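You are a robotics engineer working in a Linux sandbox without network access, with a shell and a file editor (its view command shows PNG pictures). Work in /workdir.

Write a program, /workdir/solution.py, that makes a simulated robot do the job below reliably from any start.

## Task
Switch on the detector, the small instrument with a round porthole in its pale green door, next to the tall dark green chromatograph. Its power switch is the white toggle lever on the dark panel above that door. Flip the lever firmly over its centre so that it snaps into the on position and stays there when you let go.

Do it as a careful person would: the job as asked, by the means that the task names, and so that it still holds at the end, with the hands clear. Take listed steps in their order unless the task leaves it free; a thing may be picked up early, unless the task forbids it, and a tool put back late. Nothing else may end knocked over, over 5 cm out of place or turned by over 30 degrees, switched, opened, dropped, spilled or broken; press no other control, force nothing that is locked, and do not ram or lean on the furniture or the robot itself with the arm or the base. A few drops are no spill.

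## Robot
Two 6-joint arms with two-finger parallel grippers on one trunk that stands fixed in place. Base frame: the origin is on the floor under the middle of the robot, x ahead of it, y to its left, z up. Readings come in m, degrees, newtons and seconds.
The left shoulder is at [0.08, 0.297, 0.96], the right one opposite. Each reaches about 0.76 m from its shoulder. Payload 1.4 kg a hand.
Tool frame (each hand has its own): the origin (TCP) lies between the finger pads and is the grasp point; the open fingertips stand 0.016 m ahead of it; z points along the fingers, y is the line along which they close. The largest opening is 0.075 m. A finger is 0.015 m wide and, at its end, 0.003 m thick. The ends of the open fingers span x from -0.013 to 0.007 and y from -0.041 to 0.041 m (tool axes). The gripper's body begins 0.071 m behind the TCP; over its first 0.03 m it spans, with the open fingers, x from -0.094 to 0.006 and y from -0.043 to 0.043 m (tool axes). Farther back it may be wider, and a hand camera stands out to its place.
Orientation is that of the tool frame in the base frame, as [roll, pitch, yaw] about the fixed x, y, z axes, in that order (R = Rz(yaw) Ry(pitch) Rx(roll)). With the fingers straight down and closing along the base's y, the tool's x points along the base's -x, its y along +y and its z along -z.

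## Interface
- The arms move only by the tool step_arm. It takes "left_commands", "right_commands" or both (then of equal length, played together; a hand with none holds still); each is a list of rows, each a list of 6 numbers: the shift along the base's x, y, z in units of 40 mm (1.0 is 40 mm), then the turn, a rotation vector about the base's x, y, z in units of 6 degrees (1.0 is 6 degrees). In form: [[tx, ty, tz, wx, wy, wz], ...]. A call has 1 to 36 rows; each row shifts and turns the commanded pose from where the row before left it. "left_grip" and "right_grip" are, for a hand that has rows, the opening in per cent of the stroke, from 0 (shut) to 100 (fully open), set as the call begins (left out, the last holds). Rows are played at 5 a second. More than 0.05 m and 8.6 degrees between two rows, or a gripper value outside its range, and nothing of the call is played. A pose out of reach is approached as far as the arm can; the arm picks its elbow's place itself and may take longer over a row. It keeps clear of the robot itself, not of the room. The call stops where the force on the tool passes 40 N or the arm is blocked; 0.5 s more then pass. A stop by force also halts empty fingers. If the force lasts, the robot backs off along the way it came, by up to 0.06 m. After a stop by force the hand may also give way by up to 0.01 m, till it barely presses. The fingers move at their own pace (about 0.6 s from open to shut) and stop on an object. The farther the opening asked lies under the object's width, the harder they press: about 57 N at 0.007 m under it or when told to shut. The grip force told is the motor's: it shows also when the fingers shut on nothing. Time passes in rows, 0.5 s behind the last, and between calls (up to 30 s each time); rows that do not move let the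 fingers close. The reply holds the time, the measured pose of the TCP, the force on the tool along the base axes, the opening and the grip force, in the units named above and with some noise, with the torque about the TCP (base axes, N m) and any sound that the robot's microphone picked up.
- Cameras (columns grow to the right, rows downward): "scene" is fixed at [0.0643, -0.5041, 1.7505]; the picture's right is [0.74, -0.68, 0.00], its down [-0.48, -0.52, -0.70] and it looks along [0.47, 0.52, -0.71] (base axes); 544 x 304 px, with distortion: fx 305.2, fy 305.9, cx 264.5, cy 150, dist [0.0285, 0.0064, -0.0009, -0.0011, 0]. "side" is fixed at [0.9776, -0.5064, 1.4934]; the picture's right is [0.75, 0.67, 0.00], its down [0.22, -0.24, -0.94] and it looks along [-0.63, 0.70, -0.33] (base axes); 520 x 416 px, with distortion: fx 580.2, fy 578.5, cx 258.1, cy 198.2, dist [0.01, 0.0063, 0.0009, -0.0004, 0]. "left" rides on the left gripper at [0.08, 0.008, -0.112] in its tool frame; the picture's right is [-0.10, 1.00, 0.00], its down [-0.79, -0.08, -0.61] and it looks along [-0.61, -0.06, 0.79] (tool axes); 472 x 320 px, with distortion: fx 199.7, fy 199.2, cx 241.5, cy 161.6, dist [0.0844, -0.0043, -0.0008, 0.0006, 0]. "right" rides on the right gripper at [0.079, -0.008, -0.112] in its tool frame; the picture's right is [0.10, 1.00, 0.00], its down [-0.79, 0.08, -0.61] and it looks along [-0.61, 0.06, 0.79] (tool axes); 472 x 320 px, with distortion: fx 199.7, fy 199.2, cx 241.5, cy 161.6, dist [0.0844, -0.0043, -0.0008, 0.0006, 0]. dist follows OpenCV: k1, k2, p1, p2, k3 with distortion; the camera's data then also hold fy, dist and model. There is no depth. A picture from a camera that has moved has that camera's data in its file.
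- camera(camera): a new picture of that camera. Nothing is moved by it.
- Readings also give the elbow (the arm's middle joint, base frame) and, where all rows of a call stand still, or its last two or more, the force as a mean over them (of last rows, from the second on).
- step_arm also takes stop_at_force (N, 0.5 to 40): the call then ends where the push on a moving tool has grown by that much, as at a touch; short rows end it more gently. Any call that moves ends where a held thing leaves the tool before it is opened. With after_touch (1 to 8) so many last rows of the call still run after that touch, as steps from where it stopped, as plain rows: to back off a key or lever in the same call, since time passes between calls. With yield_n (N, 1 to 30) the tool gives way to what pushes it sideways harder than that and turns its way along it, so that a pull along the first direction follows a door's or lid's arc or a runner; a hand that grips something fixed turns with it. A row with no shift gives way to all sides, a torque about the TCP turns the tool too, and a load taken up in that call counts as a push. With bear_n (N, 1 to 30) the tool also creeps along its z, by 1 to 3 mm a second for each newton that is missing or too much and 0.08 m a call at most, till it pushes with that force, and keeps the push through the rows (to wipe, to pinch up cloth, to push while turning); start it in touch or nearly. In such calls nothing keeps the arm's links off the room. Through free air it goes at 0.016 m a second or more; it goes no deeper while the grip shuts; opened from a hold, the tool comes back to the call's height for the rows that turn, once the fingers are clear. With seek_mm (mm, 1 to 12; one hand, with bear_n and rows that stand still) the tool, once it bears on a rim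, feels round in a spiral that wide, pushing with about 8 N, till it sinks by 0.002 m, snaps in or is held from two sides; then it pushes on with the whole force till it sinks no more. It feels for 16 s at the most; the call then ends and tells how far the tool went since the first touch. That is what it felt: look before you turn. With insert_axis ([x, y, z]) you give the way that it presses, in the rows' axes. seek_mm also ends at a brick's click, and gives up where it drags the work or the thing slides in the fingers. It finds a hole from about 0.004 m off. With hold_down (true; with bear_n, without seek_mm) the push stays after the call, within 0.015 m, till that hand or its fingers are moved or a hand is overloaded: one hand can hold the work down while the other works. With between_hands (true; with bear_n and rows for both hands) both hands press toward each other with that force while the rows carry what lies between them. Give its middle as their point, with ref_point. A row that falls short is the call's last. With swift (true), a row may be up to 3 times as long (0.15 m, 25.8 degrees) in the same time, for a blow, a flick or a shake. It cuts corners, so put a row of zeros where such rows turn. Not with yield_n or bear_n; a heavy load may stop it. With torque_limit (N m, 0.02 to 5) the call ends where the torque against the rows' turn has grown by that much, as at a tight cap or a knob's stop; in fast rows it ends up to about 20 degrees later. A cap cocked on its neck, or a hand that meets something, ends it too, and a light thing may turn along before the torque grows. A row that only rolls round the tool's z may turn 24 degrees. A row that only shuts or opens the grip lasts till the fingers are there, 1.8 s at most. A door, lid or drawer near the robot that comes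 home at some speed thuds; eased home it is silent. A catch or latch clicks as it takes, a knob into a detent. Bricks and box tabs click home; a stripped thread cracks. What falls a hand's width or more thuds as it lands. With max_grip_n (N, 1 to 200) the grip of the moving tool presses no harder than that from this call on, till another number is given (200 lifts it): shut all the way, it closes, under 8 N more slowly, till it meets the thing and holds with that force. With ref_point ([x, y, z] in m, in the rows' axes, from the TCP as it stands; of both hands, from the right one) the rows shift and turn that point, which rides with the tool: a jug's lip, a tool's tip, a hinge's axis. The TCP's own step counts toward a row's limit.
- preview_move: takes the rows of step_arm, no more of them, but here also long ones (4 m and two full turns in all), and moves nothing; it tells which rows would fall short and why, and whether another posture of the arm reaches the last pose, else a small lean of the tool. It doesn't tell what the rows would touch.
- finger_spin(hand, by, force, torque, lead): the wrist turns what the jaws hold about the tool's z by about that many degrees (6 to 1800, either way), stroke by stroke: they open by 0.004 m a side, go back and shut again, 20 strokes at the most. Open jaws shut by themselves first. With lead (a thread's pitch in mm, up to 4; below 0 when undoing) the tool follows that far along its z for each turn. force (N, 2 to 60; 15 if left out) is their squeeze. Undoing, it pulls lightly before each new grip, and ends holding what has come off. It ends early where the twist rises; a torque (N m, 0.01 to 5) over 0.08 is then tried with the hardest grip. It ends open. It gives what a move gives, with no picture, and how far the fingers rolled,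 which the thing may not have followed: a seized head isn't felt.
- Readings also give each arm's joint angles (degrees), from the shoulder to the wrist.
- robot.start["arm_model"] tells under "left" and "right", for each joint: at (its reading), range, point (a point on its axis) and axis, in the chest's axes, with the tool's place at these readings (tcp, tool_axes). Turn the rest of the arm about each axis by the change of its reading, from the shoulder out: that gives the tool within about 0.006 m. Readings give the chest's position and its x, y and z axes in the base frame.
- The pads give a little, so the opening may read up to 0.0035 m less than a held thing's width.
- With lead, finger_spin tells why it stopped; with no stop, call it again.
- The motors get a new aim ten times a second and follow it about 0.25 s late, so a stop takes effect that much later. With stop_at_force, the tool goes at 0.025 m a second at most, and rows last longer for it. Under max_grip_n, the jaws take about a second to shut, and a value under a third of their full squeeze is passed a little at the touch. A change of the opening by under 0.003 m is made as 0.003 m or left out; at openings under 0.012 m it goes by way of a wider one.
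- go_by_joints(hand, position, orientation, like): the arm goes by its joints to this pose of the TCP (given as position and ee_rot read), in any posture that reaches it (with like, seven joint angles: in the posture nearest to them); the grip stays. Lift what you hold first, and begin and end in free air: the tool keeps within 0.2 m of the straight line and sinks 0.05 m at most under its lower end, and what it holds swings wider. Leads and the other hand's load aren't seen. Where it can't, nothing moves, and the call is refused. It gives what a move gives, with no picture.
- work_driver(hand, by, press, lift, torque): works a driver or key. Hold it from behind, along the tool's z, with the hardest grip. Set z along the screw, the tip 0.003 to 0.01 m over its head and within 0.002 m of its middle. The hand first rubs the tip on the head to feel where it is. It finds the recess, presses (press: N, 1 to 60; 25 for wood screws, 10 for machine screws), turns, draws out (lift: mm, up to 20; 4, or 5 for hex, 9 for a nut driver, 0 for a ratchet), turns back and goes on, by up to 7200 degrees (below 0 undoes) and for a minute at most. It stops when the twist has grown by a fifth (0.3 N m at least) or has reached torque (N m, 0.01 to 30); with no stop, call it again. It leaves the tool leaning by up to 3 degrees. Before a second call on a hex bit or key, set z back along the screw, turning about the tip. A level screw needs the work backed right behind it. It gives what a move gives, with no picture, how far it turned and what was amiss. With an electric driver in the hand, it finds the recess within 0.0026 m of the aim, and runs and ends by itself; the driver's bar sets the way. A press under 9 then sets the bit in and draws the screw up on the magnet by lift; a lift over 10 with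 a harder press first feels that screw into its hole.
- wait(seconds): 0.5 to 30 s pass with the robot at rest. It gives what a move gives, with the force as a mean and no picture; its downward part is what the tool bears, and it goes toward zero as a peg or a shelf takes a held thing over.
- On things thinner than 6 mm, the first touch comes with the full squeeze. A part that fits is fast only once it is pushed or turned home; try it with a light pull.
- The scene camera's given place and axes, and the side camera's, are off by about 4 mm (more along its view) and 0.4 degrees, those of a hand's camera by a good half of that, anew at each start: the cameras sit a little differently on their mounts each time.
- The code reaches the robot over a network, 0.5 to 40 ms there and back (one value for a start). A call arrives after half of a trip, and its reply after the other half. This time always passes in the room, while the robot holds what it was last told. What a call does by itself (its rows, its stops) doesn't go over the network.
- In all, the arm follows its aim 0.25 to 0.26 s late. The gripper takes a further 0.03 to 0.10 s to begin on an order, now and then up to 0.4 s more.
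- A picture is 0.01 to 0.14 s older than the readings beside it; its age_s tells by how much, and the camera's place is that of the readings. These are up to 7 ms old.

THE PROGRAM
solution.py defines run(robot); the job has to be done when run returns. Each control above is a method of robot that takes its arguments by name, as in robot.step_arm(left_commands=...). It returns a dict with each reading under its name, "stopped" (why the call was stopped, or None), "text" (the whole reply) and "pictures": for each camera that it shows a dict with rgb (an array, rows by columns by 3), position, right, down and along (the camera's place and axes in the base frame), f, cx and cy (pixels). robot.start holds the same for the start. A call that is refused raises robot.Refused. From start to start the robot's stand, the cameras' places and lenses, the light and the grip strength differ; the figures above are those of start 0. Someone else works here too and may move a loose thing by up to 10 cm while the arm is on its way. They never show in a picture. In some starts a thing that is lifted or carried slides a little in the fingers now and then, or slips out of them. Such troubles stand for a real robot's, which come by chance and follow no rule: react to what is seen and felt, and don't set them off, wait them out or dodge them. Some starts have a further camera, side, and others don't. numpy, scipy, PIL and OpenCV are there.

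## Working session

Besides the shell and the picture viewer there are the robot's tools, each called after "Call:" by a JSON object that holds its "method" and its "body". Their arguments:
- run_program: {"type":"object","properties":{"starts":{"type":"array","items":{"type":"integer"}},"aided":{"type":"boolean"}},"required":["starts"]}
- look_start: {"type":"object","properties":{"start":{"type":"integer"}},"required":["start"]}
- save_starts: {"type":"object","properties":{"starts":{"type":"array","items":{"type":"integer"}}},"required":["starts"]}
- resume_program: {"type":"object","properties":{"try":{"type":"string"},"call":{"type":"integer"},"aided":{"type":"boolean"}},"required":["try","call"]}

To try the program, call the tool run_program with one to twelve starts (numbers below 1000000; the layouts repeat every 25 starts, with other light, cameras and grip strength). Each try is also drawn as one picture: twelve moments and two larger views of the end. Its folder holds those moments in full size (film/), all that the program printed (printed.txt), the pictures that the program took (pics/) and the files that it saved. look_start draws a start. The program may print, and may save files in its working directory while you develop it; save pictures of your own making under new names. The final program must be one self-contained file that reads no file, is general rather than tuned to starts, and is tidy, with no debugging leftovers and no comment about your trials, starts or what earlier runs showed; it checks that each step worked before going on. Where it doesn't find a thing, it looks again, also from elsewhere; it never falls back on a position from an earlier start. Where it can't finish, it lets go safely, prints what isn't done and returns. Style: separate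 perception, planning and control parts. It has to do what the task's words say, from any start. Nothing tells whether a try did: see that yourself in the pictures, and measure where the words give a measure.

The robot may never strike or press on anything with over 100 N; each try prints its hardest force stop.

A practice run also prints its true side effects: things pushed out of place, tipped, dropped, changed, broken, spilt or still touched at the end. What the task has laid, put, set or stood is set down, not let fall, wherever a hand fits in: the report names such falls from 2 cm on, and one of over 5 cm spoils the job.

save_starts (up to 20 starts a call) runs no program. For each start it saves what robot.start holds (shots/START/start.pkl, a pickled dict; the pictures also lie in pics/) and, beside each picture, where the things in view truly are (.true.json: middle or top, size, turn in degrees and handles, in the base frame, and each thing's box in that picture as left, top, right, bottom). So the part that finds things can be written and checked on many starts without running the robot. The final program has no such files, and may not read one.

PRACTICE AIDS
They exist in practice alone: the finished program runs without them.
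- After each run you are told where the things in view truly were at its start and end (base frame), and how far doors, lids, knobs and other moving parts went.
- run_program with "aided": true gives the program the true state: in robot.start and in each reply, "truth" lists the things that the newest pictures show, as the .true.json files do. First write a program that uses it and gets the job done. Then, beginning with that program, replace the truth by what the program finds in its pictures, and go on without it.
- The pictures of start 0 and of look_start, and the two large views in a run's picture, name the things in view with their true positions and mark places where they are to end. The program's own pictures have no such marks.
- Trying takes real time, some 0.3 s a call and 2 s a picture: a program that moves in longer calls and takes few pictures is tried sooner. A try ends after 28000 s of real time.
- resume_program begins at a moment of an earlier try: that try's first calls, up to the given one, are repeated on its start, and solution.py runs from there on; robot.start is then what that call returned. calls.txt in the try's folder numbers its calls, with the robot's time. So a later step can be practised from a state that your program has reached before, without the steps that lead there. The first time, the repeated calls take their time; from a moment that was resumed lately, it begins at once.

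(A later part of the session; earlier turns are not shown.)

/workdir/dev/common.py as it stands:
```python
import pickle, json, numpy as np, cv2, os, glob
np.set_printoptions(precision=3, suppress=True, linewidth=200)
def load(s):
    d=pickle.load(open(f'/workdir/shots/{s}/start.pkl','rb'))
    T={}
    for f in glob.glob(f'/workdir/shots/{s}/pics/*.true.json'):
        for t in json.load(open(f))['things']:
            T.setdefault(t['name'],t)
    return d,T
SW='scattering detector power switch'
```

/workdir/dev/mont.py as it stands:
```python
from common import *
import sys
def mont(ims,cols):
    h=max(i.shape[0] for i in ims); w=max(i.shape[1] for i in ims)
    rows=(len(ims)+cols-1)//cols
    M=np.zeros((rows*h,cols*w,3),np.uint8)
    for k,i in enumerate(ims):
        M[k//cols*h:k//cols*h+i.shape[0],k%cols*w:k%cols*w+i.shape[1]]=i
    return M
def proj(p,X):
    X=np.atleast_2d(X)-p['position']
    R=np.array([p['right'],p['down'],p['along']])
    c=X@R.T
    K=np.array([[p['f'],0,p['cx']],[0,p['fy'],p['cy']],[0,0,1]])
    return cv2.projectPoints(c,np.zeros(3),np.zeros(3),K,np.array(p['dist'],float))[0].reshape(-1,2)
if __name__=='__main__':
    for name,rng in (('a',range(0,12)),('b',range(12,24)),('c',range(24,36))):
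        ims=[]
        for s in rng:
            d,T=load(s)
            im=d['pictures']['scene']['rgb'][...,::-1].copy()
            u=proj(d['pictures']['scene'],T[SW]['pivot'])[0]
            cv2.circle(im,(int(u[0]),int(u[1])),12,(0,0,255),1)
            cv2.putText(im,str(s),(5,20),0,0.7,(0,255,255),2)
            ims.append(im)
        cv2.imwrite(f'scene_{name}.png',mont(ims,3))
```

View /workdir/dev/scene_a.png

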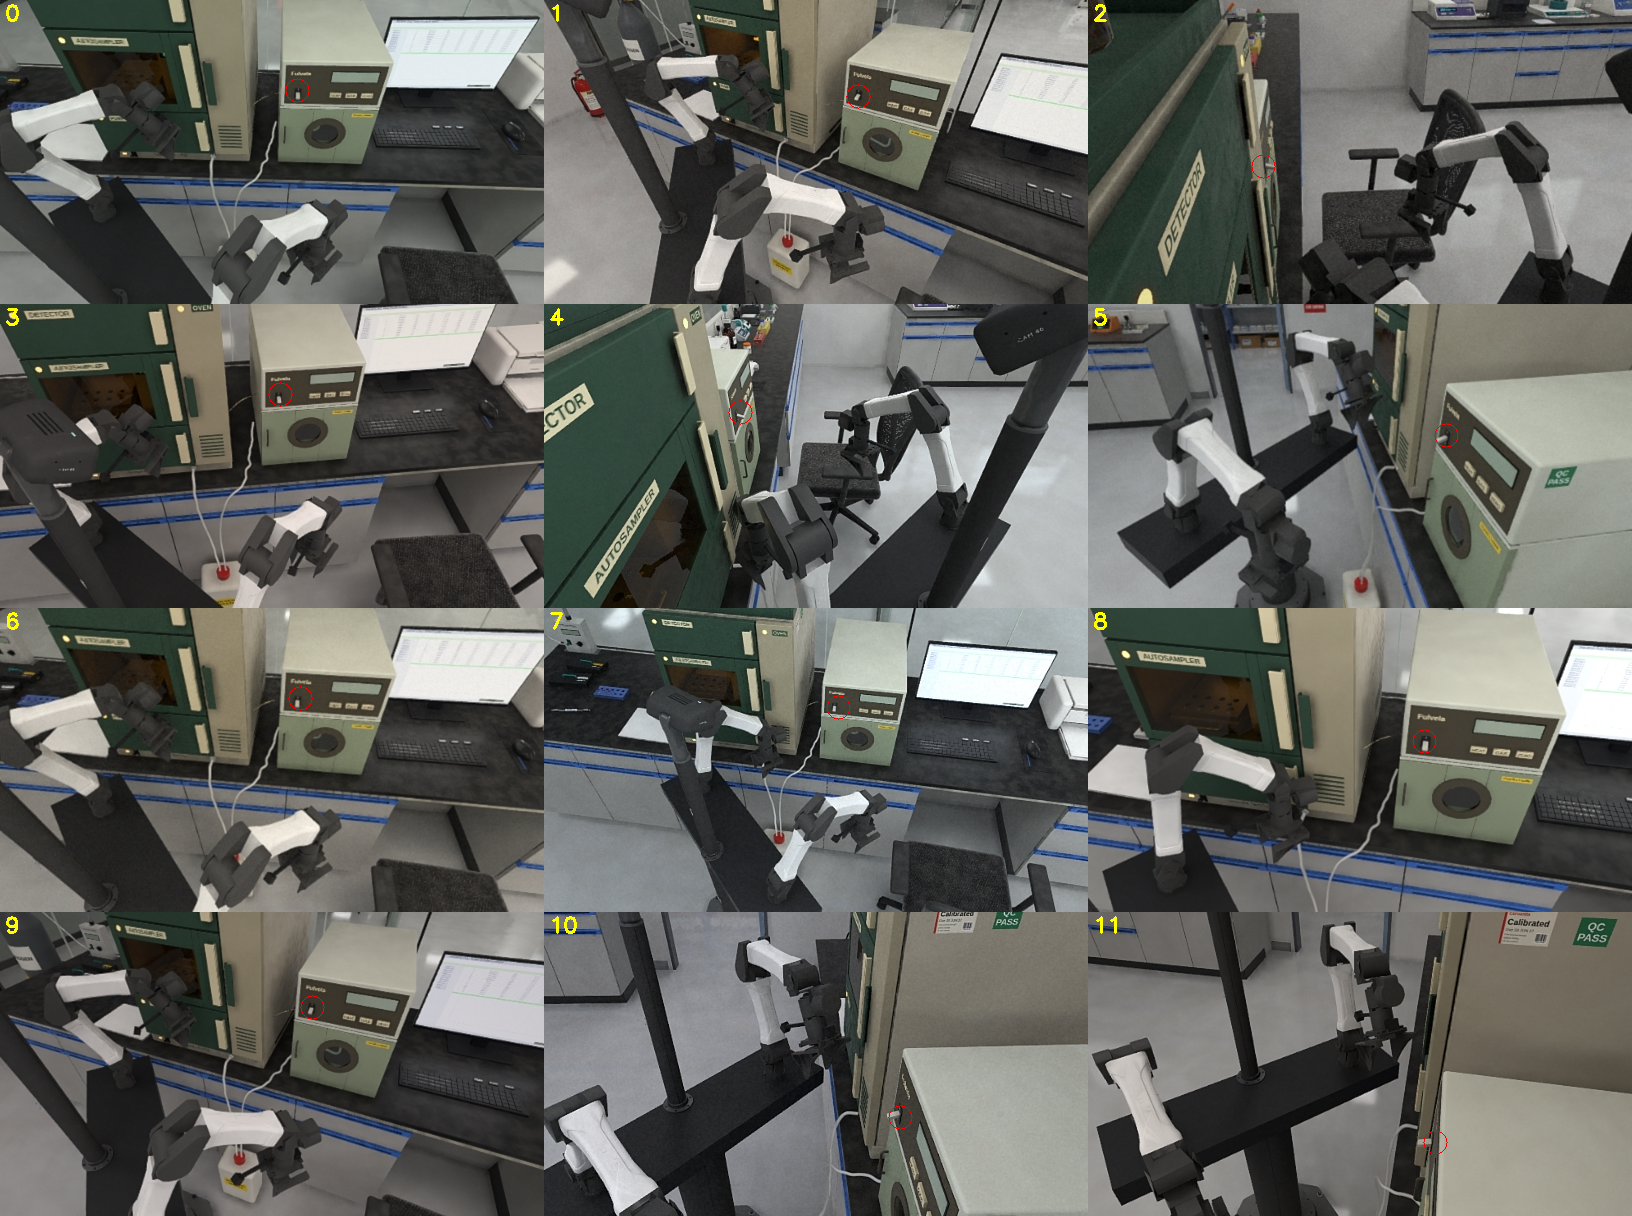

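View /workdir/dev/scene_b.png

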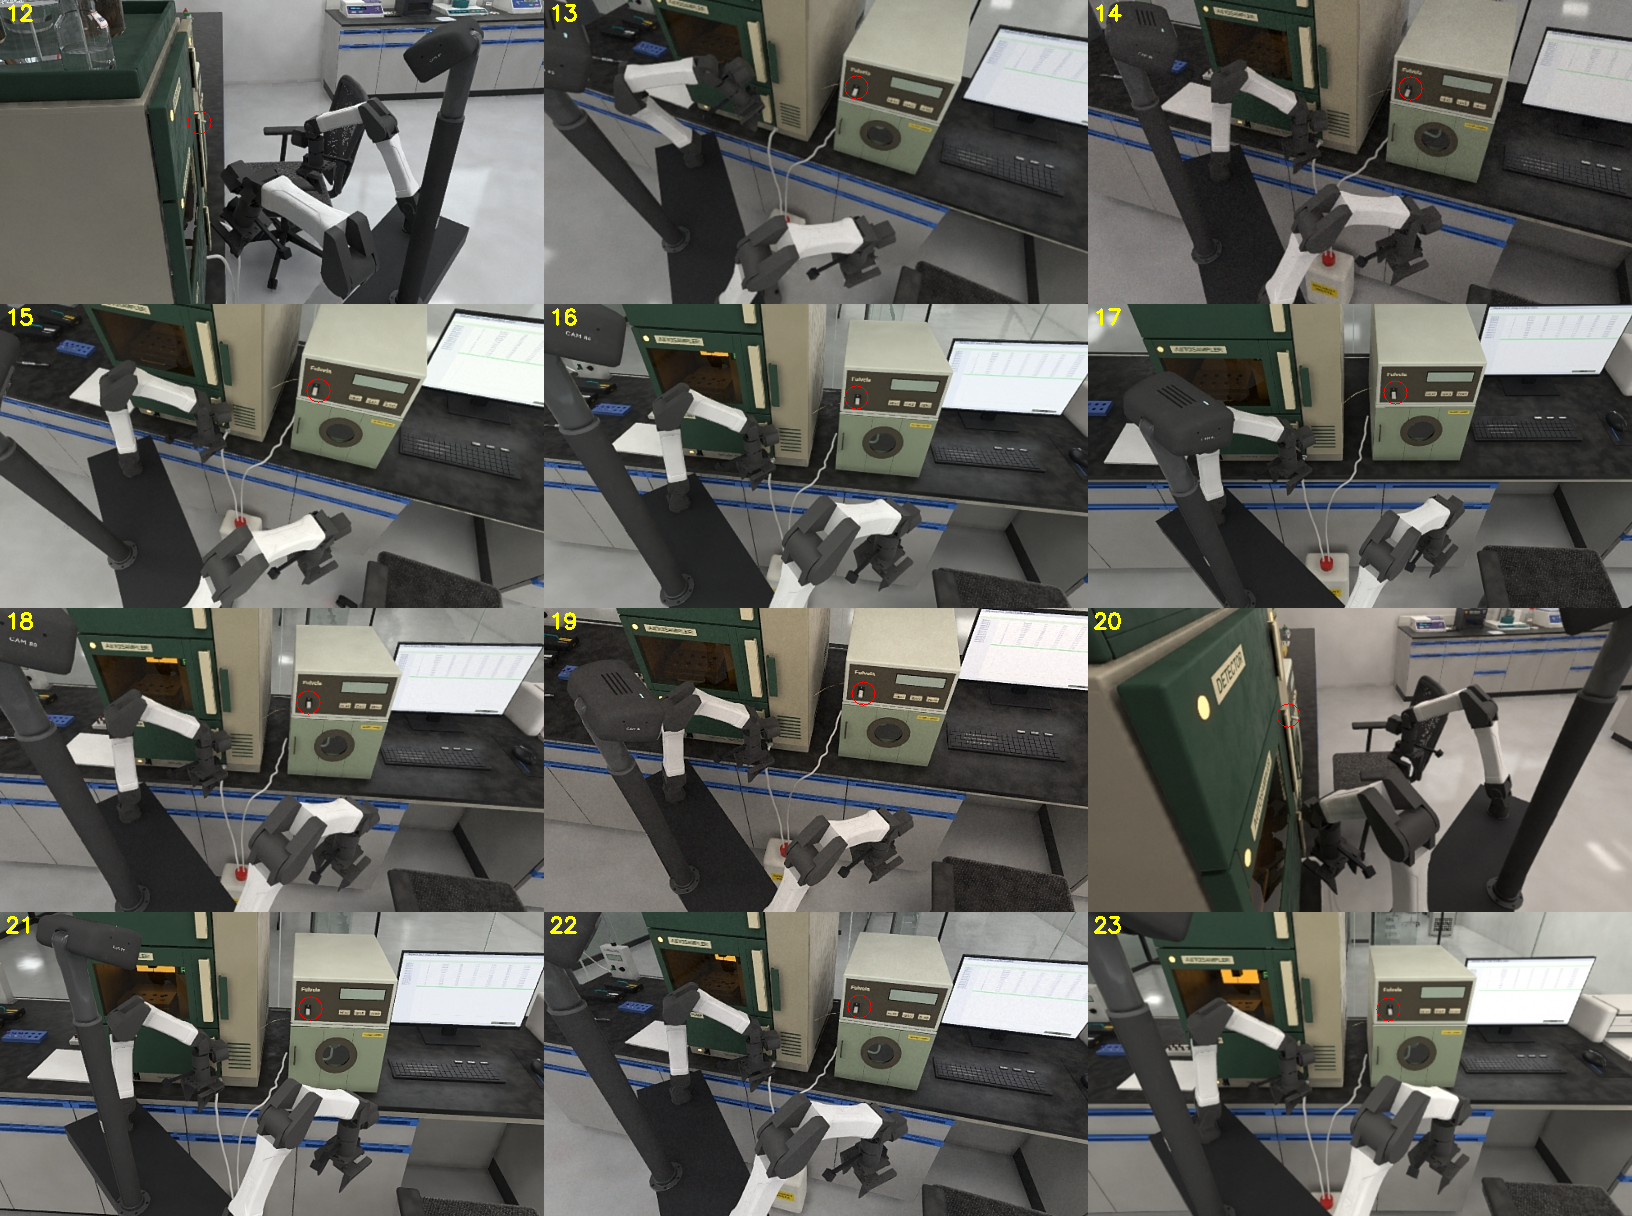

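```bash
cd /workdir/dev; cat > kin.py <<'E'
from common import *
from scipy.spatial.transform import Rotation as Rot
from scipy.optimize import least_squares
class Arm:
    def __init__(s,d,side):
        m=d['arm_model'][side]; s.m=m
        s.at=np.array(m['at']); s.rng=np.array(m['range']); s.pt=np.array(m['point']); s.ax=np.array(m['axis'])
        s.tcp=np.array(m['tcp']); s.R=np.array(m['tool_axes']).T; s.c=np.array(d['chest position'])
    def fk(s,q,pts=False):
        R=np.eye(3); t=np.zeros(3); P=[]
        for i in range(7):
            P.append(R@s.pt[i]+t+s.c)
            if np.linalg.norm(s.ax[i])<.5: continue
            r=Rot.from_rotvec(s.ax[i]/np.linalg.norm(s.ax[i])*np.radians(q[i]-s.at[i])).as_matrix()
            t=R@(s.pt[i]-r@s.pt[i])+t; R=R@r
        if pts: return np.array(P)
        return R@s.tcp+t+s.c, R@s.R
    def ik(s,p,R,q0=None):
        idx=[0,1,3,4,5,6]
        q0=s.at if q0 is None else q0
        def f(x):
            q=np.zeros(7); q[idx]=x
            a,b=s.fk(q)
            return np.r_[(a-p)*1000,np.degrees(Rot.from_matrix(b@R.T).as_rotvec())]
        r=least_squares(f,np.clip(q0[idx],s.rng[idx,0]+.1,s.rng[idx,1]-.1),bounds=(s.rng[idx,0],s.rng[idx,1]))
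        q=np.zeros(7); q[idx]=r.x
        return q,np.linalg.norm(r.fun)
def toolR(yaw,pitch,roll):
    # z heading yaw, elevation pitch; roll 0: camera below
    z=np.array([np.cos(np.radians(yaw))*np.cos(np.radians(pitch)),np.sin(np.radians(yaw))*np.cos(np.radians(pitch)),np.sin(np.radians(pitch))])
    y=np.array([-np.sin(np.radians(yaw)),np.cos(np.radians(yaw)),0]); x=np.cross(y,z)
    return np.c_[x,y,z]@Rot.from_euler('z',roll,degrees=True).as_matrix()
if __name__=='__main__':
    d,T=load(0); A=Arm(d,'right')
    for piv in ([0.699,0.034,1.185],[0.628,0.105,1.185]):
      for yaw in (30,45):
        for pitch in (-30,-15,0,15):
          for roll in (0,90,-90):
            R=toolR(yaw,pitch,roll)
            p=np.array(piv)-np.array([.707,.707,0])*.008-R[:,2]*.016
            q,e=A.ik(p,R)
            print(piv,yaw,pitch,roll,q.round(0),round(e,1),'cam along',R@np.array([-.61,.06,.79]))
E
python3 kin.py; python3 -c "
from common import *
ims=[load(s)[0]['pictures']['right']['rgb'][...,::-1] for s in (0,1,2,3)]
from mont import mont
cv2.imwrite('t.png',cv2.resize(mont(ims,2),None,fx=1.7,fy=1.7,interpolation=cv2.INTER_CUBIC))
"
```

```text
[0.699, 0.034, 1.185] 30 -30 0 [27. 57.  0. 14. 21. 88. -1.] 29.4 cam along [0.827 0.547 0.133]
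[0.699, 0.034, 1.185] 30 -30 90 [23. 58.  0. 14. 29. 88. 92.] 20.9 cam along [ 0.923 -0.171 -0.343]
[0.699, 0.034, 1.185] 30 -30 -90 [ 30.  58.   0.  14.  30.  88. -93.] 19.8 cam along [ 0.262  0.855 -0.447]
[0.699, 0.034, 1.185] 30 -15 0 [27. 57.  0. 14. 20. 87. -0.] 14.1 cam along [0.768 0.512 0.385]
[0.699, 0.034, 1.185] 30 -15 90 [22. 59.  0. 14. 27. 84. 90.] 6.3 cam along [ 0.979 -0.139 -0.147]
[0.699, 0.034, 1.185] 30 -15 -90 [ 31.  58.   0.  14.  29.  90. -91.] 4.9 cam along [ 0.342  0.902 -0.262]
[0.699, 0.034, 1.185] 30 0 0 [27. 53.  0. 26. 12. 87. -0.] 0.0 cam along [0.654 0.447 0.61 ]
[0.699, 0.034, 1.185] 30 0 90 [22. 47.  0. 46. -3. 82. 90.] 0.0 cam along [ 0.989 -0.133  0.06 ]
[0.699, 0.034, 1.185] 30 0 -90 [ 31.  45.   0.  50.  -5.  91. -90.] 0.0 cam along [ 0.379  0.923 -0.06 ]
[0.699, 0.034, 1.185] 30 15 0 [ 26.  44.   0.  58. -26.  87.   1.] 0.0 cam along [0.494 0.355 0.794]
[0.699, 0.034, 1.185] 30 15 90 [ 22.  49.   0.  58. -32.  82.  92.] 0.0 cam along [ 0.952 -0.154  0.262]
[0.699, 0.034, 1.185] 30 15 -90 [ 31.  47.   0.  61. -33.  91. -90.] 0.0 cam along [0.369 0.918 0.147]
[0.699, 0.034, 1.185] 45 -30 0 [24. 58.  0. 14. 20. 76. -4.] 31.2 cam along [0.657 0.742 0.133]
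[0.699, 0.034, 1.185] 45 -30 90 [20. 60.  0. 14. 25. 76. 89.] 26.2 cam along [ 0.936  0.074 -0.343]
[0.699, 0.034, 1.185] 45 -30 -90 [ 27.  57.   0.  14.  32.  74. -97.] 18.9 cam along [ 0.031  0.894 -0.447]
[0.699, 0.034, 1.185] 45 -15 0 [23. 58.  0. 14. 18. 72. -2.] 16.5 cam along [0.609 0.694 0.385]
[0.699, 0.034, 1.185] 45 -15 90 [19. 61.  0. 14. 20. 70. 89.] 12.8 cam along [ 0.982  0.119 -0.147]
[0.699, 0.034, 1.185] 45 -15 -90 [ 26.  58.   0.  14.  30.  72. -94.] 4.0 cam along [ 0.097  0.96  -0.262]
[0.699, 0.034, 1.185] 45 0 0 [22. 60.  0. 14. 14. 67.  1.] 2.2 cam along [0.516 0.601 0.61 ]
[0.699, 0.034, 1.185] 45 0 90 [18. 64.  0. 14. 11. 63. 90.] 0.9 cam along [0.99  0.127 0.06 ]
[0.699, 0.034, 1.185] 45 0 -90 [ 26.  44.   0.  52.  -6.  71. -90.] 0.0 cam along [ 0.127  0.99  -0.06 ]
[0.699, 0.034, 1.185] 45 15 0 [ 21.  48.   0.  51. -25.  67.   6.] 0.0 cam along [0.386 0.47  0.794]
[0.699, 0.034, 1.185] 45 15 90 [ 18.  58.   0.  42. -27.  64.  98.] 0.0 cam along [0.96  0.097 0.262]
[0.699, 0.034, 1.185] 45 15 -90 [ 26.  46.   0.  63. -35.  72. -85.] 0.0 cam along [0.119 0.982 0.147]
[0.628, 0.105, 1.185] 30 -30 0 [37. 54.  0. 14. 29. 95.  2.] 23.8 cam along [0.827 0.547 0.133]
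[0.628, 0.105, 1.185] 30 -30 90 [33. 54.  0. 14. 39. 93. 93.] 13.5 cam along [ 0.923 -0.171 -0.343]
[0.628, 0.105, 1.185] 30 -30 -90 [ 41.  55.   0.  14.  37.  97. -89.] 15.7 cam along [ 0.262  0.855 -0.447]
[0.628, 0.105, 1.185] 30 -15 0 [37. 54.  0. 14. 29. 96.  1.] 8.5 cam along [0.768 0.512 0.385]
[0.628, 0.105, 1.185] 30 -15 90 [32. 47.  0. 30. 27. 92. 91.] 0.0 cam along [ 0.979 -0.139 -0.147]
[0.628, 0.105, 1.185] 30 -15 -90 [ 42.  56.   0.  14.  34. 101. -87.] 1.1 cam along [ 0.342  0.902 -0.262]
[0.628, 0.105, 1.185] 30 0 0 [37. 41.  0. 47.  2. 97. -0.] 0.0 cam along [0.654 0.447 0.61 ]
[0.628, 0.105, 1.185] 30 0 90 [ 32.  37.   0.  64. -11.  92.  90.] 0.0 cam along [ 0.989 -0.133  0.06 ]
[0.628, 0.105, 1.185] 30 0 -90 [ 42.  40.   0.  58.  -8. 102. -90.] 0.0 cam along [ 0.379  0.923 -0.06 ]
[0.628, 0.105, 1.185] 30 15 0 [ 37.  37.   0.  69. -31.  97.  -2.] 0.0 cam along [0.494 0.355 0.794]
[0.628, 0.105, 1.185] 30 15 90 [ 32.  40.   0.  73. -38.  92.  89.] 0.0 cam along [ 0.952 -0.154  0.262]
[0.628, 0.105, 1.185] 30 15 -90 [ 42.  43.   0.  68. -37. 102. -93.] 0.0 cam along [0.369 0.918 0.147]
[0.628, 0.105, 1.185] 45 -30 0 [33. 54.  0. 14. 29. 81. -3.] 24.2 cam along [0.657 0.742 0.133]
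[0.628, 0.105, 1.185] 45 -30 90 [29. 56.  0. 14. 35. 79. 88.] 17.0 cam along [ 0.936  0.074 -0.343]
[0.628, 0.105, 1.185] 45 -30 -90 [ 37.  54.   0.  14.  40.  82. -95.] 13.1 cam along [ 0.031  0.894 -0.447]
[0.628, 0.105, 1.185] 45 -15 0 [33. 55.  0. 14. 28. 79. -2.] 9.0 cam along [0.609 0.694 0.385]
[0.628, 0.105, 1.185] 45 -15 90 [28. 57.  0. 14. 32. 74. 87.] 2.7 cam along [ 0.982  0.119 -0.147]
[0.628, 0.105, 1.185] 45 -15 -90 [ 37.  46.   0.  33.  27.  82. -92.] 0.0 cam along [ 0.097  0.96  -0.262]
[0.628, 0.105, 1.185] 45 0 0 [32. 41.  0. 46.  3. 77. -0.] 0.0 cam along [0.516 0.601 0.61 ]
[0.628, 0.105, 1.185] 45 0 90 [27. 42.  0. 54. -7. 72. 90.] 0.0 cam along [0.99  0.127 0.06 ]
[0.628, 0.105, 1.185] 45 0 -90 [ 37.  36.   0.  64. -11.  82. -90.] 0.0 cam along [ 0.127  0.99  -0.06 ]
[0.628, 0.105, 1.185] 45 15 0 [ 32.  38.   0.  67. -31.  77.   3.] 0.0 cam along [0.386 0.47  0.794]
[0.628, 0.105, 1.185] 45 15 90 [ 27.  45.   0.  65. -36.  73.  95.] 0.0 cam along [0.96  0.097 0.262]
[0.628, 0.105, 1.185] 45 15 -90 [ 37.  40.   0.  74. -39.  82. -88.] 0.0 cam along [0.119 0.982 0.147]
```

View /workdir/dev/t.png

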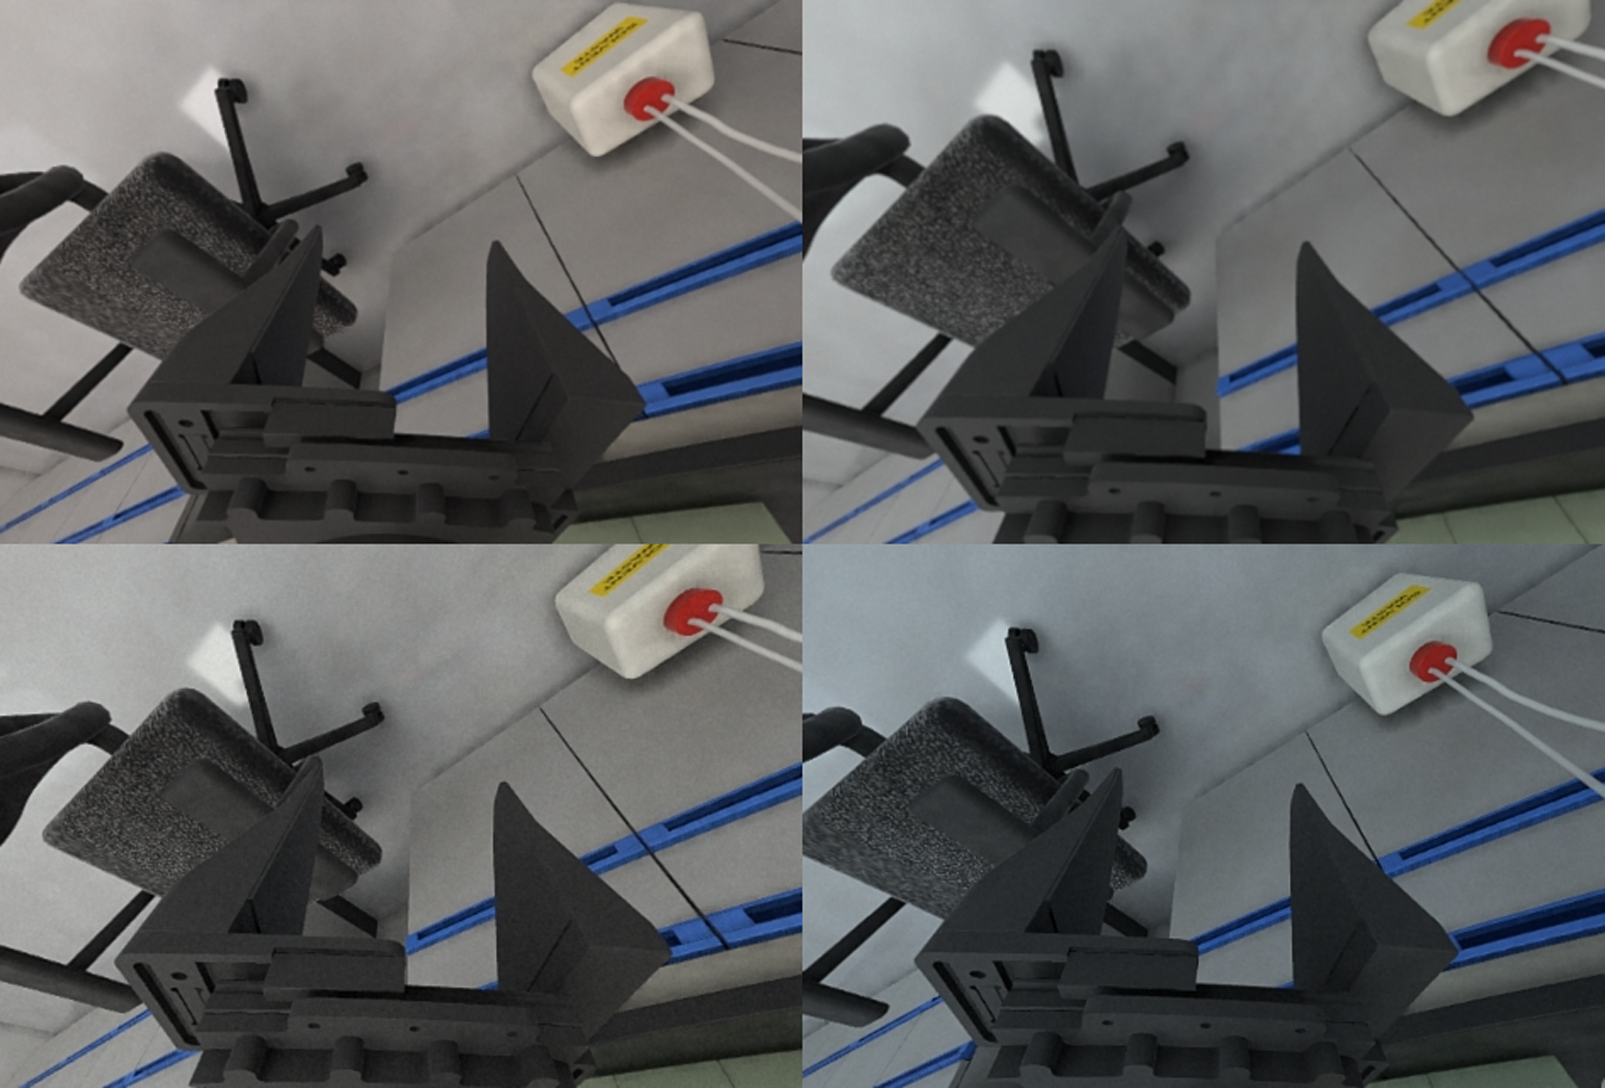

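```bash
cd /workdir; cat > solution.py <<'E'
import numpy as np, pickle
from scipy.spatial.transform import Rotation as Rot
np.set_printoptions(precision=4, suppress=True, linewidth=200)
def toolR(yaw,pitch,roll):
    y_,p_=np.radians([yaw,pitch])
    z=np.array([np.cos(y_)*np.cos(p_),np.sin(y_)*np.cos(p_),np.sin(p_)])
    y=np.array([-np.sin(y_),np.cos(y_),0]); x=np.cross(y,z)
    return np.c_[x,y,z]@Rot.from_euler('z',roll,degrees=True).as_matrix()
def run(robot):
    st={'r':robot.start}; log=[]
    def pose():
        r=st['r']; return np.array(r['right_position']),Rot.from_euler('xyz',r['right_ee_rot'],degrees=True).as_matrix()
    cmd=list(pose())
    def move(p,R,**k):
        d=p-cmd[0]; w=np.degrees(Rot.from_matrix(R@cmd[1].T).as_rotvec())
        n=int(max(1,np.ceil(np.linalg.norm(d)/.025),np.ceil(np.linalg.norm(w)/6)))
        rows=[list(np.r_[d/.04,w/6]/n)]*n+[[0]*6]*2
        r=robot.step_arm(right_commands=rows,**k); st['r']=r
        cmd[:]=p,R
        a,b=pose()
        print('move',p,'err',a-p,np.degrees(Rot.from_matrix(b@R.T).as_rotvec()),r['stopped'],r['right_joint angles'],r['right_wrist_force'],list(r.get('pictures',{})))
        if len(log)==0: print(r['text'])
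        if 'right' not in r.get('pictures',{}):
            r=robot.camera(camera='right')
            if len(log)==0: print(r.keys(), r['text'])
        log.append((dict(st['r']),r))
    sw=[t for t in robot.start['truth'] if 'scattering' in t['name']][0] if isinstance(robot.start['truth'],list) else [t for t in robot.start['truth']['things'] if 'scattering' in t['name']][0]
    piv=np.array(sw['pivot']); n=np.array([1,1,0])/2**.5
    move(np.array([.40,-.30,1.05]),toolR(0,-40,0),right_grip=0)
    move(np.array([.42,-.28,1.18]),toolR(0,0,-90))
    for dist,yaw,pitch in ((.30,15,0),(.2,20,5),(.14,30,5),(.10,35,8),(.07,35,8),(.05,35,8),(.05,45,8)):
        R=toolR(yaw,pitch,-90)
        move(piv-n*dist-R[:,2]*.016+[0,0,-.012],R)
    log.append((None,robot.camera(camera='side')))
    log.append((None,robot.camera(camera='scene')))
    move(piv-n*.2,R)
    pickle.dump(log,open('log.pkl','wb'))
E
```

```text
(no output)
```

Call:
{"method": "run_program", "body": {"starts": [0], "aided": true}}

```text
start 0: the program ran to its end; ended at 20 s after 22 calls; force stops 0; side effects: none; picture: runs/003_start0/film.png
truly, at the start (base frame, m): scattering detector power switch middle [0.691, 0.026, 1.181], turned to -0.0 degrees (shut 0.0, open 36.0); pump door middle [0.337, 0.387, 1.008], turned to 0.0 degrees (shut 0.0, open 110.0); autosampler door middle [0.353, 0.368, 1.256], turned to 0.0 degrees (shut 0.0, open 110.0); chromatograph power switch middle [0.248, 0.469, 0.885], turned to 36.0 degrees (shut 0.0, open 36.0); column oven door middle [0.53, 0.194, 1.225], turned to 0.0 degrees (shut 0.0, open 95.0); chromatograph drain hose middle [0.426, 0.175, 0.636]; detector drain hose middle [0.546, 0.127, 0.706]
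truly, at the end (base frame, m): scattering detector power switch middle [0.691, 0.026, 1.181], turned to -0.0 degrees (shut 0.0, open 36.0); pump door middle [0.337, 0.387, 1.008], turned to 0.0 degrees (shut 0.0, open 110.0); scattering detector heat key middle [0.782, -0.052, 1.18], slid to -0.0 (shut 0.0, open 0.002); autosampler door middle [0.353, 0.368, 1.256], turned to 0.0 degrees (shut 0.0, open 110.0); chromatograph power switch middle [0.248, 0.469, 0.885], turned to 36.0 degrees (shut 0.0, open 36.0); scattering detector gas key middle [0.818, -0.087, 1.18], slid to -0.0 (shut 0.0, open 0.002); column oven door middle [0.53, 0.194, 1.225], turned to 0.0 degrees (shut 0.0, open 95.0); scattering detector zero key middle [0.853, -0.123, 1.18], slid to -0.0 (shut 0.0, open 0.002); scattering detector door middle [0.784, -0.036, 0.985], turned to 0.0 degrees (shut 0.0, open 100.0); chromatograph drain hose middle [0.426, 0.175, 0.636]; detector drain hose middle [0.546, 0.127, 0.706]
truly, parts that move: scattering detector power switch turns from 0 (shut) to 36 (open) degrees: -0 at the start, -0 to -0 on the way, -0 at the end; pump door turns from 0 (shut) to 110 (open) degrees: 0 at the start, 0 to 0 on the way, 0 at the end; autosampler door turns from 0 (shut) to 110 (open) degrees: 0 at the start, 0 to 0 on the way, 0 at the end; chromatograph power switch turns from 0 (shut) to 36 (open) degrees: 36 at the start, 36 to 36 on the way, 36 at the end; column oven door turns from 0 (shut) to 95 (open) degrees: 0 at the start, 0 to 0 on the way, 0 at the end; scattering detector heat key slides from 0 (shut) to 2 (open) mm: -0 at the start, -0 to -0 on the way, -0 at the end; scattering detector gas key slides from 0 (shut) to 2 (open) mm: -0 at the start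, -0 to -0 on the way, -0 at the end; scattering detector zero key slides from 0 (shut) to 2 (open) mm: -0 at the start, -0 to -0 on the way, -0 at the end
move [ 0.4  -0.3   1.05] err [-0.0001  0.0016 -0.0003] [0.193  0.5003 0.429 ] None [0.2, -18.7, 0.0, 115.8, 33.4, 89.7, 0.0] [0.5, 0.1, 0.5] []
time: 2.8
left_position: [0.3, 0.2459, 1.0338]
left_ee_rot: [-172.8, 27.6, -178.1]
left_wrist_force: [0.9, -0.3, -0.1]
left_mean force: [-0.17, 0.16, 0.19]
left_moment: [-0.01, -0.02, 0.06]
left_grip_width: 0.075
left_grip_force: 0.1
left_joint angles: [9.6, -21.3, 0.0, 111.4, 61.4, 88.2, 10.2]
left_elbow: [-0.0152, 0.313, 1.206]
right_position: [0.3999, -0.2984, 1.0497]
right_ee_rot: [179.7, 49.5, -179.8]
right_wrist_force: [0.5, 0.1, 0.5]
right_mean force: [1.33, 0.34, 1.52]
right_moment: [0.01, 0.05, 0.03]
right_grip_width: 0.0
right_grip_force: 44.2
right_joint angles: [0.2, -18.7, 0.0, 115.8, 33.4, 89.7, 0.0]
right_elbow: [-0.005, -0.3, 1.21]
right joints allow a turn about the tool's z of: [120.0, -120.0]
chest position: [-0.0, 0.0, 0.9599]
chest axes: [[1.0, 0.0, 0.0], [0.0, 1.0, 0.0], [0.0, 0.0, 1.0]]
dict_keys(['stopped', 'text', 'taken', 'truth', 'pictures']) taken
move [ 0.42 -0.28  1.18] err [ 0.0014  0.0017 -0.002 ] [ 0.1007  0.3998 -0.1997] None [18.8, -32.0, 0.0, 136.6, -14.1, 109.0, -89.7] [0.8, 1.5, 2.3] []
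move [ 0.4714 -0.1823  1.173 ] err [-0.0007 -0.0058 -0.0085] [-0.3505  0.9419 -0.6009] None [25.3, -17.3, 0.0, 130.9, -22.7, 100.9, -89.9] [-2.6, -2.7, -0.4] []
move [ 0.5426 -0.1129  1.1716] err [-0.0009 -0.0068 -0.004 ] [-0.0218  0.9484 -0.4976] None [28.2, 3.8, 0.0, 116.8, -34.8, 98.7, -90.3] [-2.3, -1.7, -0.4] []
move [ 0.5862 -0.073   1.1716] err [-0.0051 -0.0018  0.0013] [ 0.0256 -0.4465 -0.2993] None [27.1, 13.6, 0.0, 105.4, -34.5, 87.3, -90.0] [-4.7, -1.4, -0.8] []
move [ 0.6153 -0.0458  1.1708] err [-0.002  -0.0005 -0.0004] [-0.4501  0.2956 -0.2009] None [26.4, 22.6, 0.0, 96.0, -36.2, 81.7, -89.1] [-4.7, -2.4, -0.5] []
move [ 0.6365 -0.0246  1.1708] err [-0.0002 -0.0023  0.0031] [ 0.0416 -0.5816  0.1013] None [27.2, 29.1, 0.0, 86.6, -34.3, 82.2, -89.1] [-4.9, -3.4, -0.9] []
move [ 0.6507 -0.0104  1.1708] err [-0.0011 -0.0028  0.0035] [ 0.0664 -0.4423  0.2007] None [27.9, 33.2, 0.0, 80.2, -31.8, 82.7, -89.1] [-4.9, -2.9, -1.6] []
move [ 0.6524 -0.0126  1.1708] err [-0.0018 -0.0006  0.0031] [ 0.0703 -0.2123 -0.1998] None [24.5, 33.3, 0.0, 80.0, -32.1, 69.9, -87.1] [-2.3, -0.4, 0.9] []
move [ 0.5576 -0.1074  1.185 ] err [ 0.0025  0.0037 -0.0023] [-0.2115  0.3539 -0.1997] None [17.6, 7.5, 0.0, 112.8, -38.8, 63.0, -86.1] [3.9, 2.3, 0.7] []
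```

```bash
cd /workdir; ls runs/003_start0 runs/003_start0/pics; cat runs/003_start0/calls.txt | cut -c1-150 | head -8; cd dev; python3 -c "
from common import *
from mont import mont
log=pickle.load(open('../runs/003_start0/log.pkl','rb'))
ims=[l[1]['pictures']['right']['rgb'][...,::-1] for l in log if 'right' in l[1]['pictures']]
cv2.imwrite('t.png',mont(ims,3))
"
```

```text
runs/003_start0:
calls.txt
film
film.png
log.pkl
pics
printed.txt
solution.py

runs/003_start0/pics:
000_left.json
000_left.png
000_right.json
000_right.png
000_scene.json
000_scene.png
000_side.json
000_side.png
002_right.json
002_right.png
005_right.json
005_right.png
007_right.json
007_right.png
009_right.json
009_right.png
012_right.json
012_right.png
014_right.json
014_right.png
016_right.json
016_right.png
018_right.json
018_right.png
021_right.json
021_right.png
022_side.json
022_side.png
023_scene.json
023_scene.png
025_right.json
025_right.png
1 2.8 s step_arm
2 2.8 s camera
3 7.1 s step_arm
4 7.2 s camera
5 9.1 s step_arm
6 9.1 s camera
7 10.9 s step_arm
8 10.9 s camera
```

View /workdir/dev/t.png

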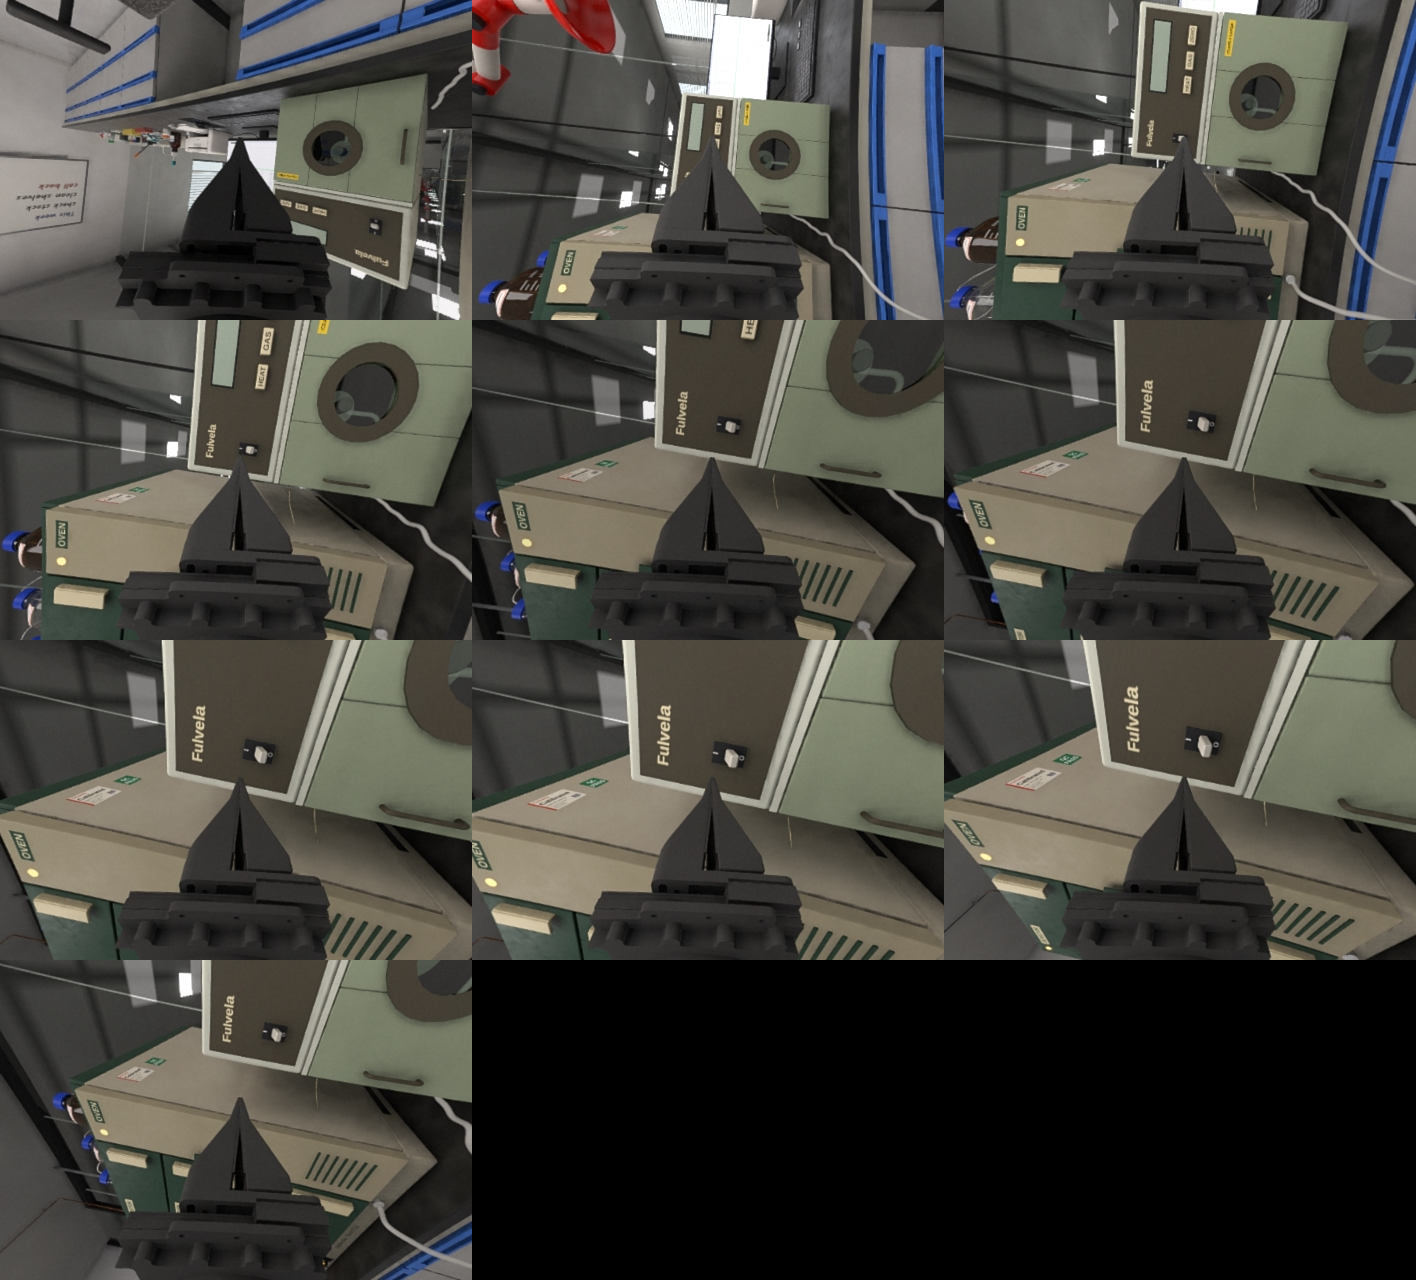

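View /workdir/runs/003_start0/film.png

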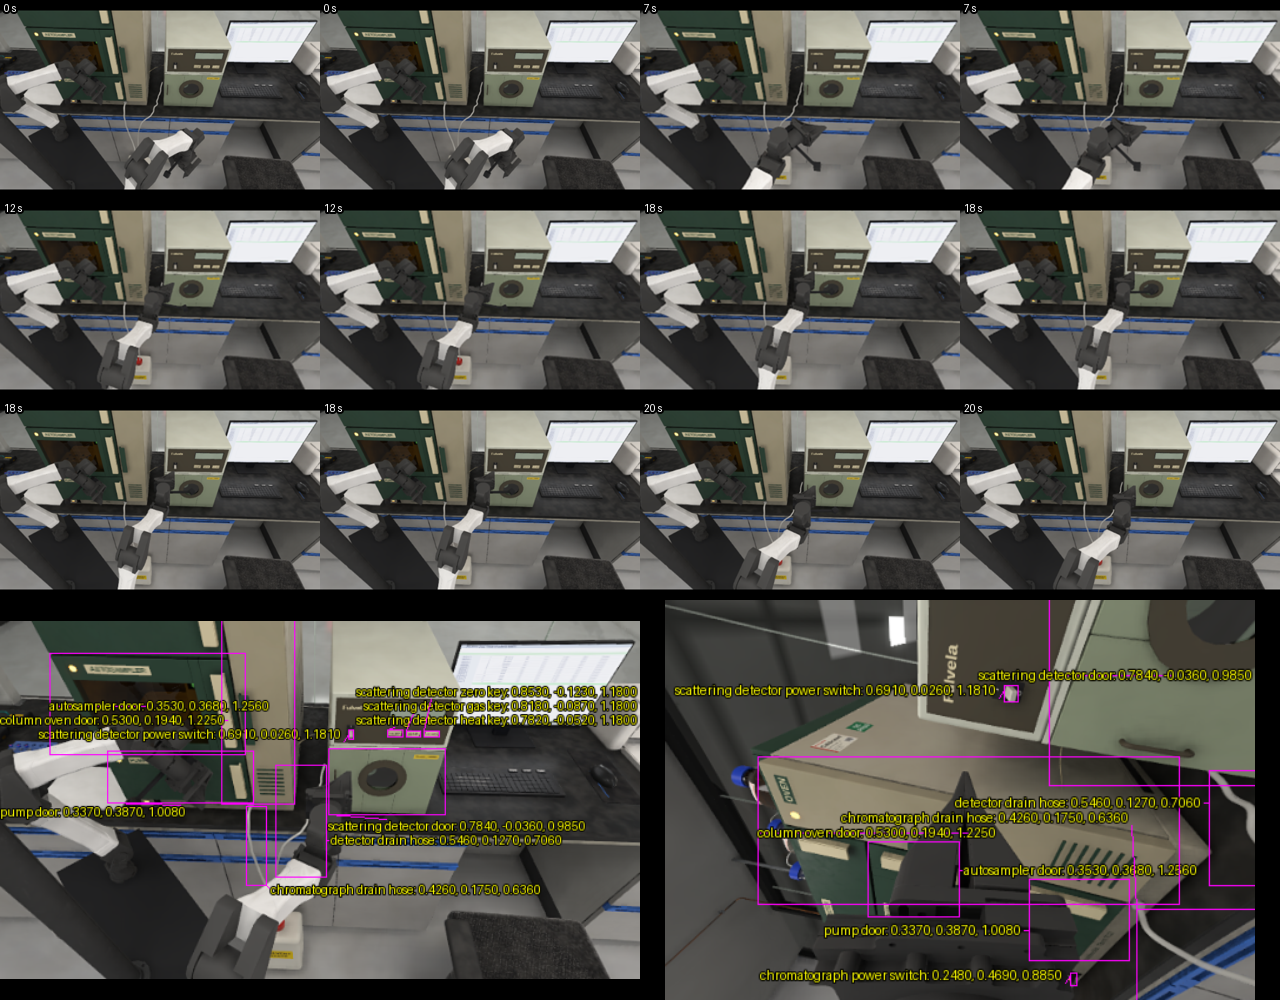

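```bash
cd /workdir/dev; python3 -c "
from common import *
from mont import mont,proj
log=pickle.load(open('../runs/003_start0/log.pkl','rb'))
P=[l[1]['pictures']['right'] for l in log if 'right' in l[1]['pictures']]
for p in P: print(proj(p,[0.699,0.034,1.185]),p['position'])
for t in log[3][1]['truth']['things'] if isinstance(log[3][1]['truth'],dict) else log[3][1]['truth']: print(t)
a=cv2.resize(P[8]['rgb'][40:200,140:360,::-1],None,fx=4,fy=4,interpolation=cv2.INTER_CUBIC)
b=cv2.resize(P[2]['rgb'][0:190,180:410,::-1],None,fx=4,fy=4,interpolation=cv2.INTER_CUBIC)
S=[l[1]['pictures']['side'] for l in log if 'side' in l[1]['pictures']][0]
c=cv2.resize(S['rgb'][200:380,220:450,::-1],None,fx=4,fy=4,interpolation=cv2.INTER_CUBIC)
d=cv2.resize(P[3]['rgb'][0:190,180:410,::-1],None,fx=4,fy=4,interpolation=cv2.INTER_CUBIC)
cv2.imwrite('t.png',mont([a,b,c,d],2))
"
```

```text
[[381.014 239.353]] [ 0.263 -0.307  1.063]
[[227.353 187.982]] [ 0.309 -0.357  1.188]
[[223.531 138.834]] [ 0.383 -0.292  1.175]
[[235.07  130.555]] [ 0.463 -0.232  1.167]
[[241.213 110.456]] [ 0.523 -0.199  1.171]
[[240.883 108.774]] [ 0.567 -0.176  1.165]
[[242.001 117.603]] [ 0.591 -0.156  1.166]
[[240.296 122.114]] [ 0.604 -0.143  1.167]
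[[240.553 111.992]] [ 0.627 -0.148  1.166]
[[257.864  77.118]] [ 0.537 -0.239  1.176]
{'name': 'scattering detector power switch', 'centre': [0.691, 0.026, 1.181], 'handles': [[0.686, 0.021, 1.179]], 'moves': 'turns', 'axis': [-0.71, 0.71, 0.0], 'pivot': [0.699, 0.034, 1.185], 'now': -0.0, 'shut_open': [0.0, 36.0]}
{'name': 'pump door', 'centre': [0.337, 0.387, 1.008], 'handles': [[0.44, 0.25, 1.008]], 'moves': 'turns', 'axis': [0.0, 0.0, -1.0], 'pivot': [0.178, 0.529, 0.85], 'now': 0.0, 'shut_open': [0.0, 110.0]}
{'name': 'autosampler door', 'centre': [0.353, 0.368, 1.256], 'handles': [[0.44, 0.25, 1.246]], 'moves': 'turns', 'axis': [0.0, 0.0, -1.0], 'pivot': [0.178, 0.529, 0.85], 'now': 0.0, 'shut_open': [0.0, 110.0]}
{'name': 'scattering detector heat key', 'centre': [0.782, -0.052, 1.18], 'handles': [[0.78, -0.054, 1.18]], 'moves': 'slides', 'axis': [0.71, 0.71, 0.0], 'now': -0.0, 'shut_open': [0.0, 0.002]}
{'name': 'chromatograph power switch', 'centre': [0.248, 0.469, 0.885], 'handles': [[0.243, 0.463, 0.887]], 'moves': 'turns', 'axis': [-0.71, 0.71, 0.0], 'pivot': [0.256, 0.477, 0.881], 'now': 36.0, 'shut_open': [0.0, 36.0]}
{'name': 'scattering detector gas key', 'centre': [0.818, -0.087, 1.18], 'handles': [[0.816, -0.089, 1.18]], 'moves': 'slides', 'axis': [0.71, 0.71, 0.0], 'now': -0.0, 'shut_open': [0.0, 0.002]}
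{'name': 'column oven door', 'centre': [0.53, 0.194, 1.225], 'handles': [[0.486, 0.204, 1.225]], 'moves': 'turns', 'axis': [0.0, 0.0, 1.0], 'pivot': [0.57, 0.137, 0.85], 'now': 0.0, 'shut_open': [0.0, 95.0]}
{'name': 'scattering detector zero key', 'centre': [0.853, -0.123, 1.18], 'handles': [[0.851, -0.125, 1.18]], 'moves': 'slides', 'axis': [0.71, 0.71, 0.0], 'now': -0.0, 'shut_open': [0.0, 0.002]}
{'name': 'scattering detector door', 'centre': [0.784, -0.036, 0.985], 'handles': [[0.665, 0.05, 1.005]], 'moves': 'turns', 'axis': [0.0, 0.0, 1.0], 'pivot': [0.896, -0.161, 0.85], 'now': 0.0, 'shut_open': [0.0, 100.0]}
{'name': 'chromatograph drain hose', 'centre': [0.426, 0.175, 0.636], 'corners': [[0.467, 0.243, 0.885], [0.467, 0.243, 0.885], [0.414, 0.114, 0.364], [0.414, 0.114, 0.364]], 'top_z': 0.888}
{'name': 'detector drain hose', 'centre': [0.546, 0.127, 0.706], 'corners': [[0.815, 0.245, 0.87], [0.432, 0.097, 0.361], [0.432, 0.097, 0.361], [0.815, 0.245, 0.87]], 'top_z': 0.871}
```

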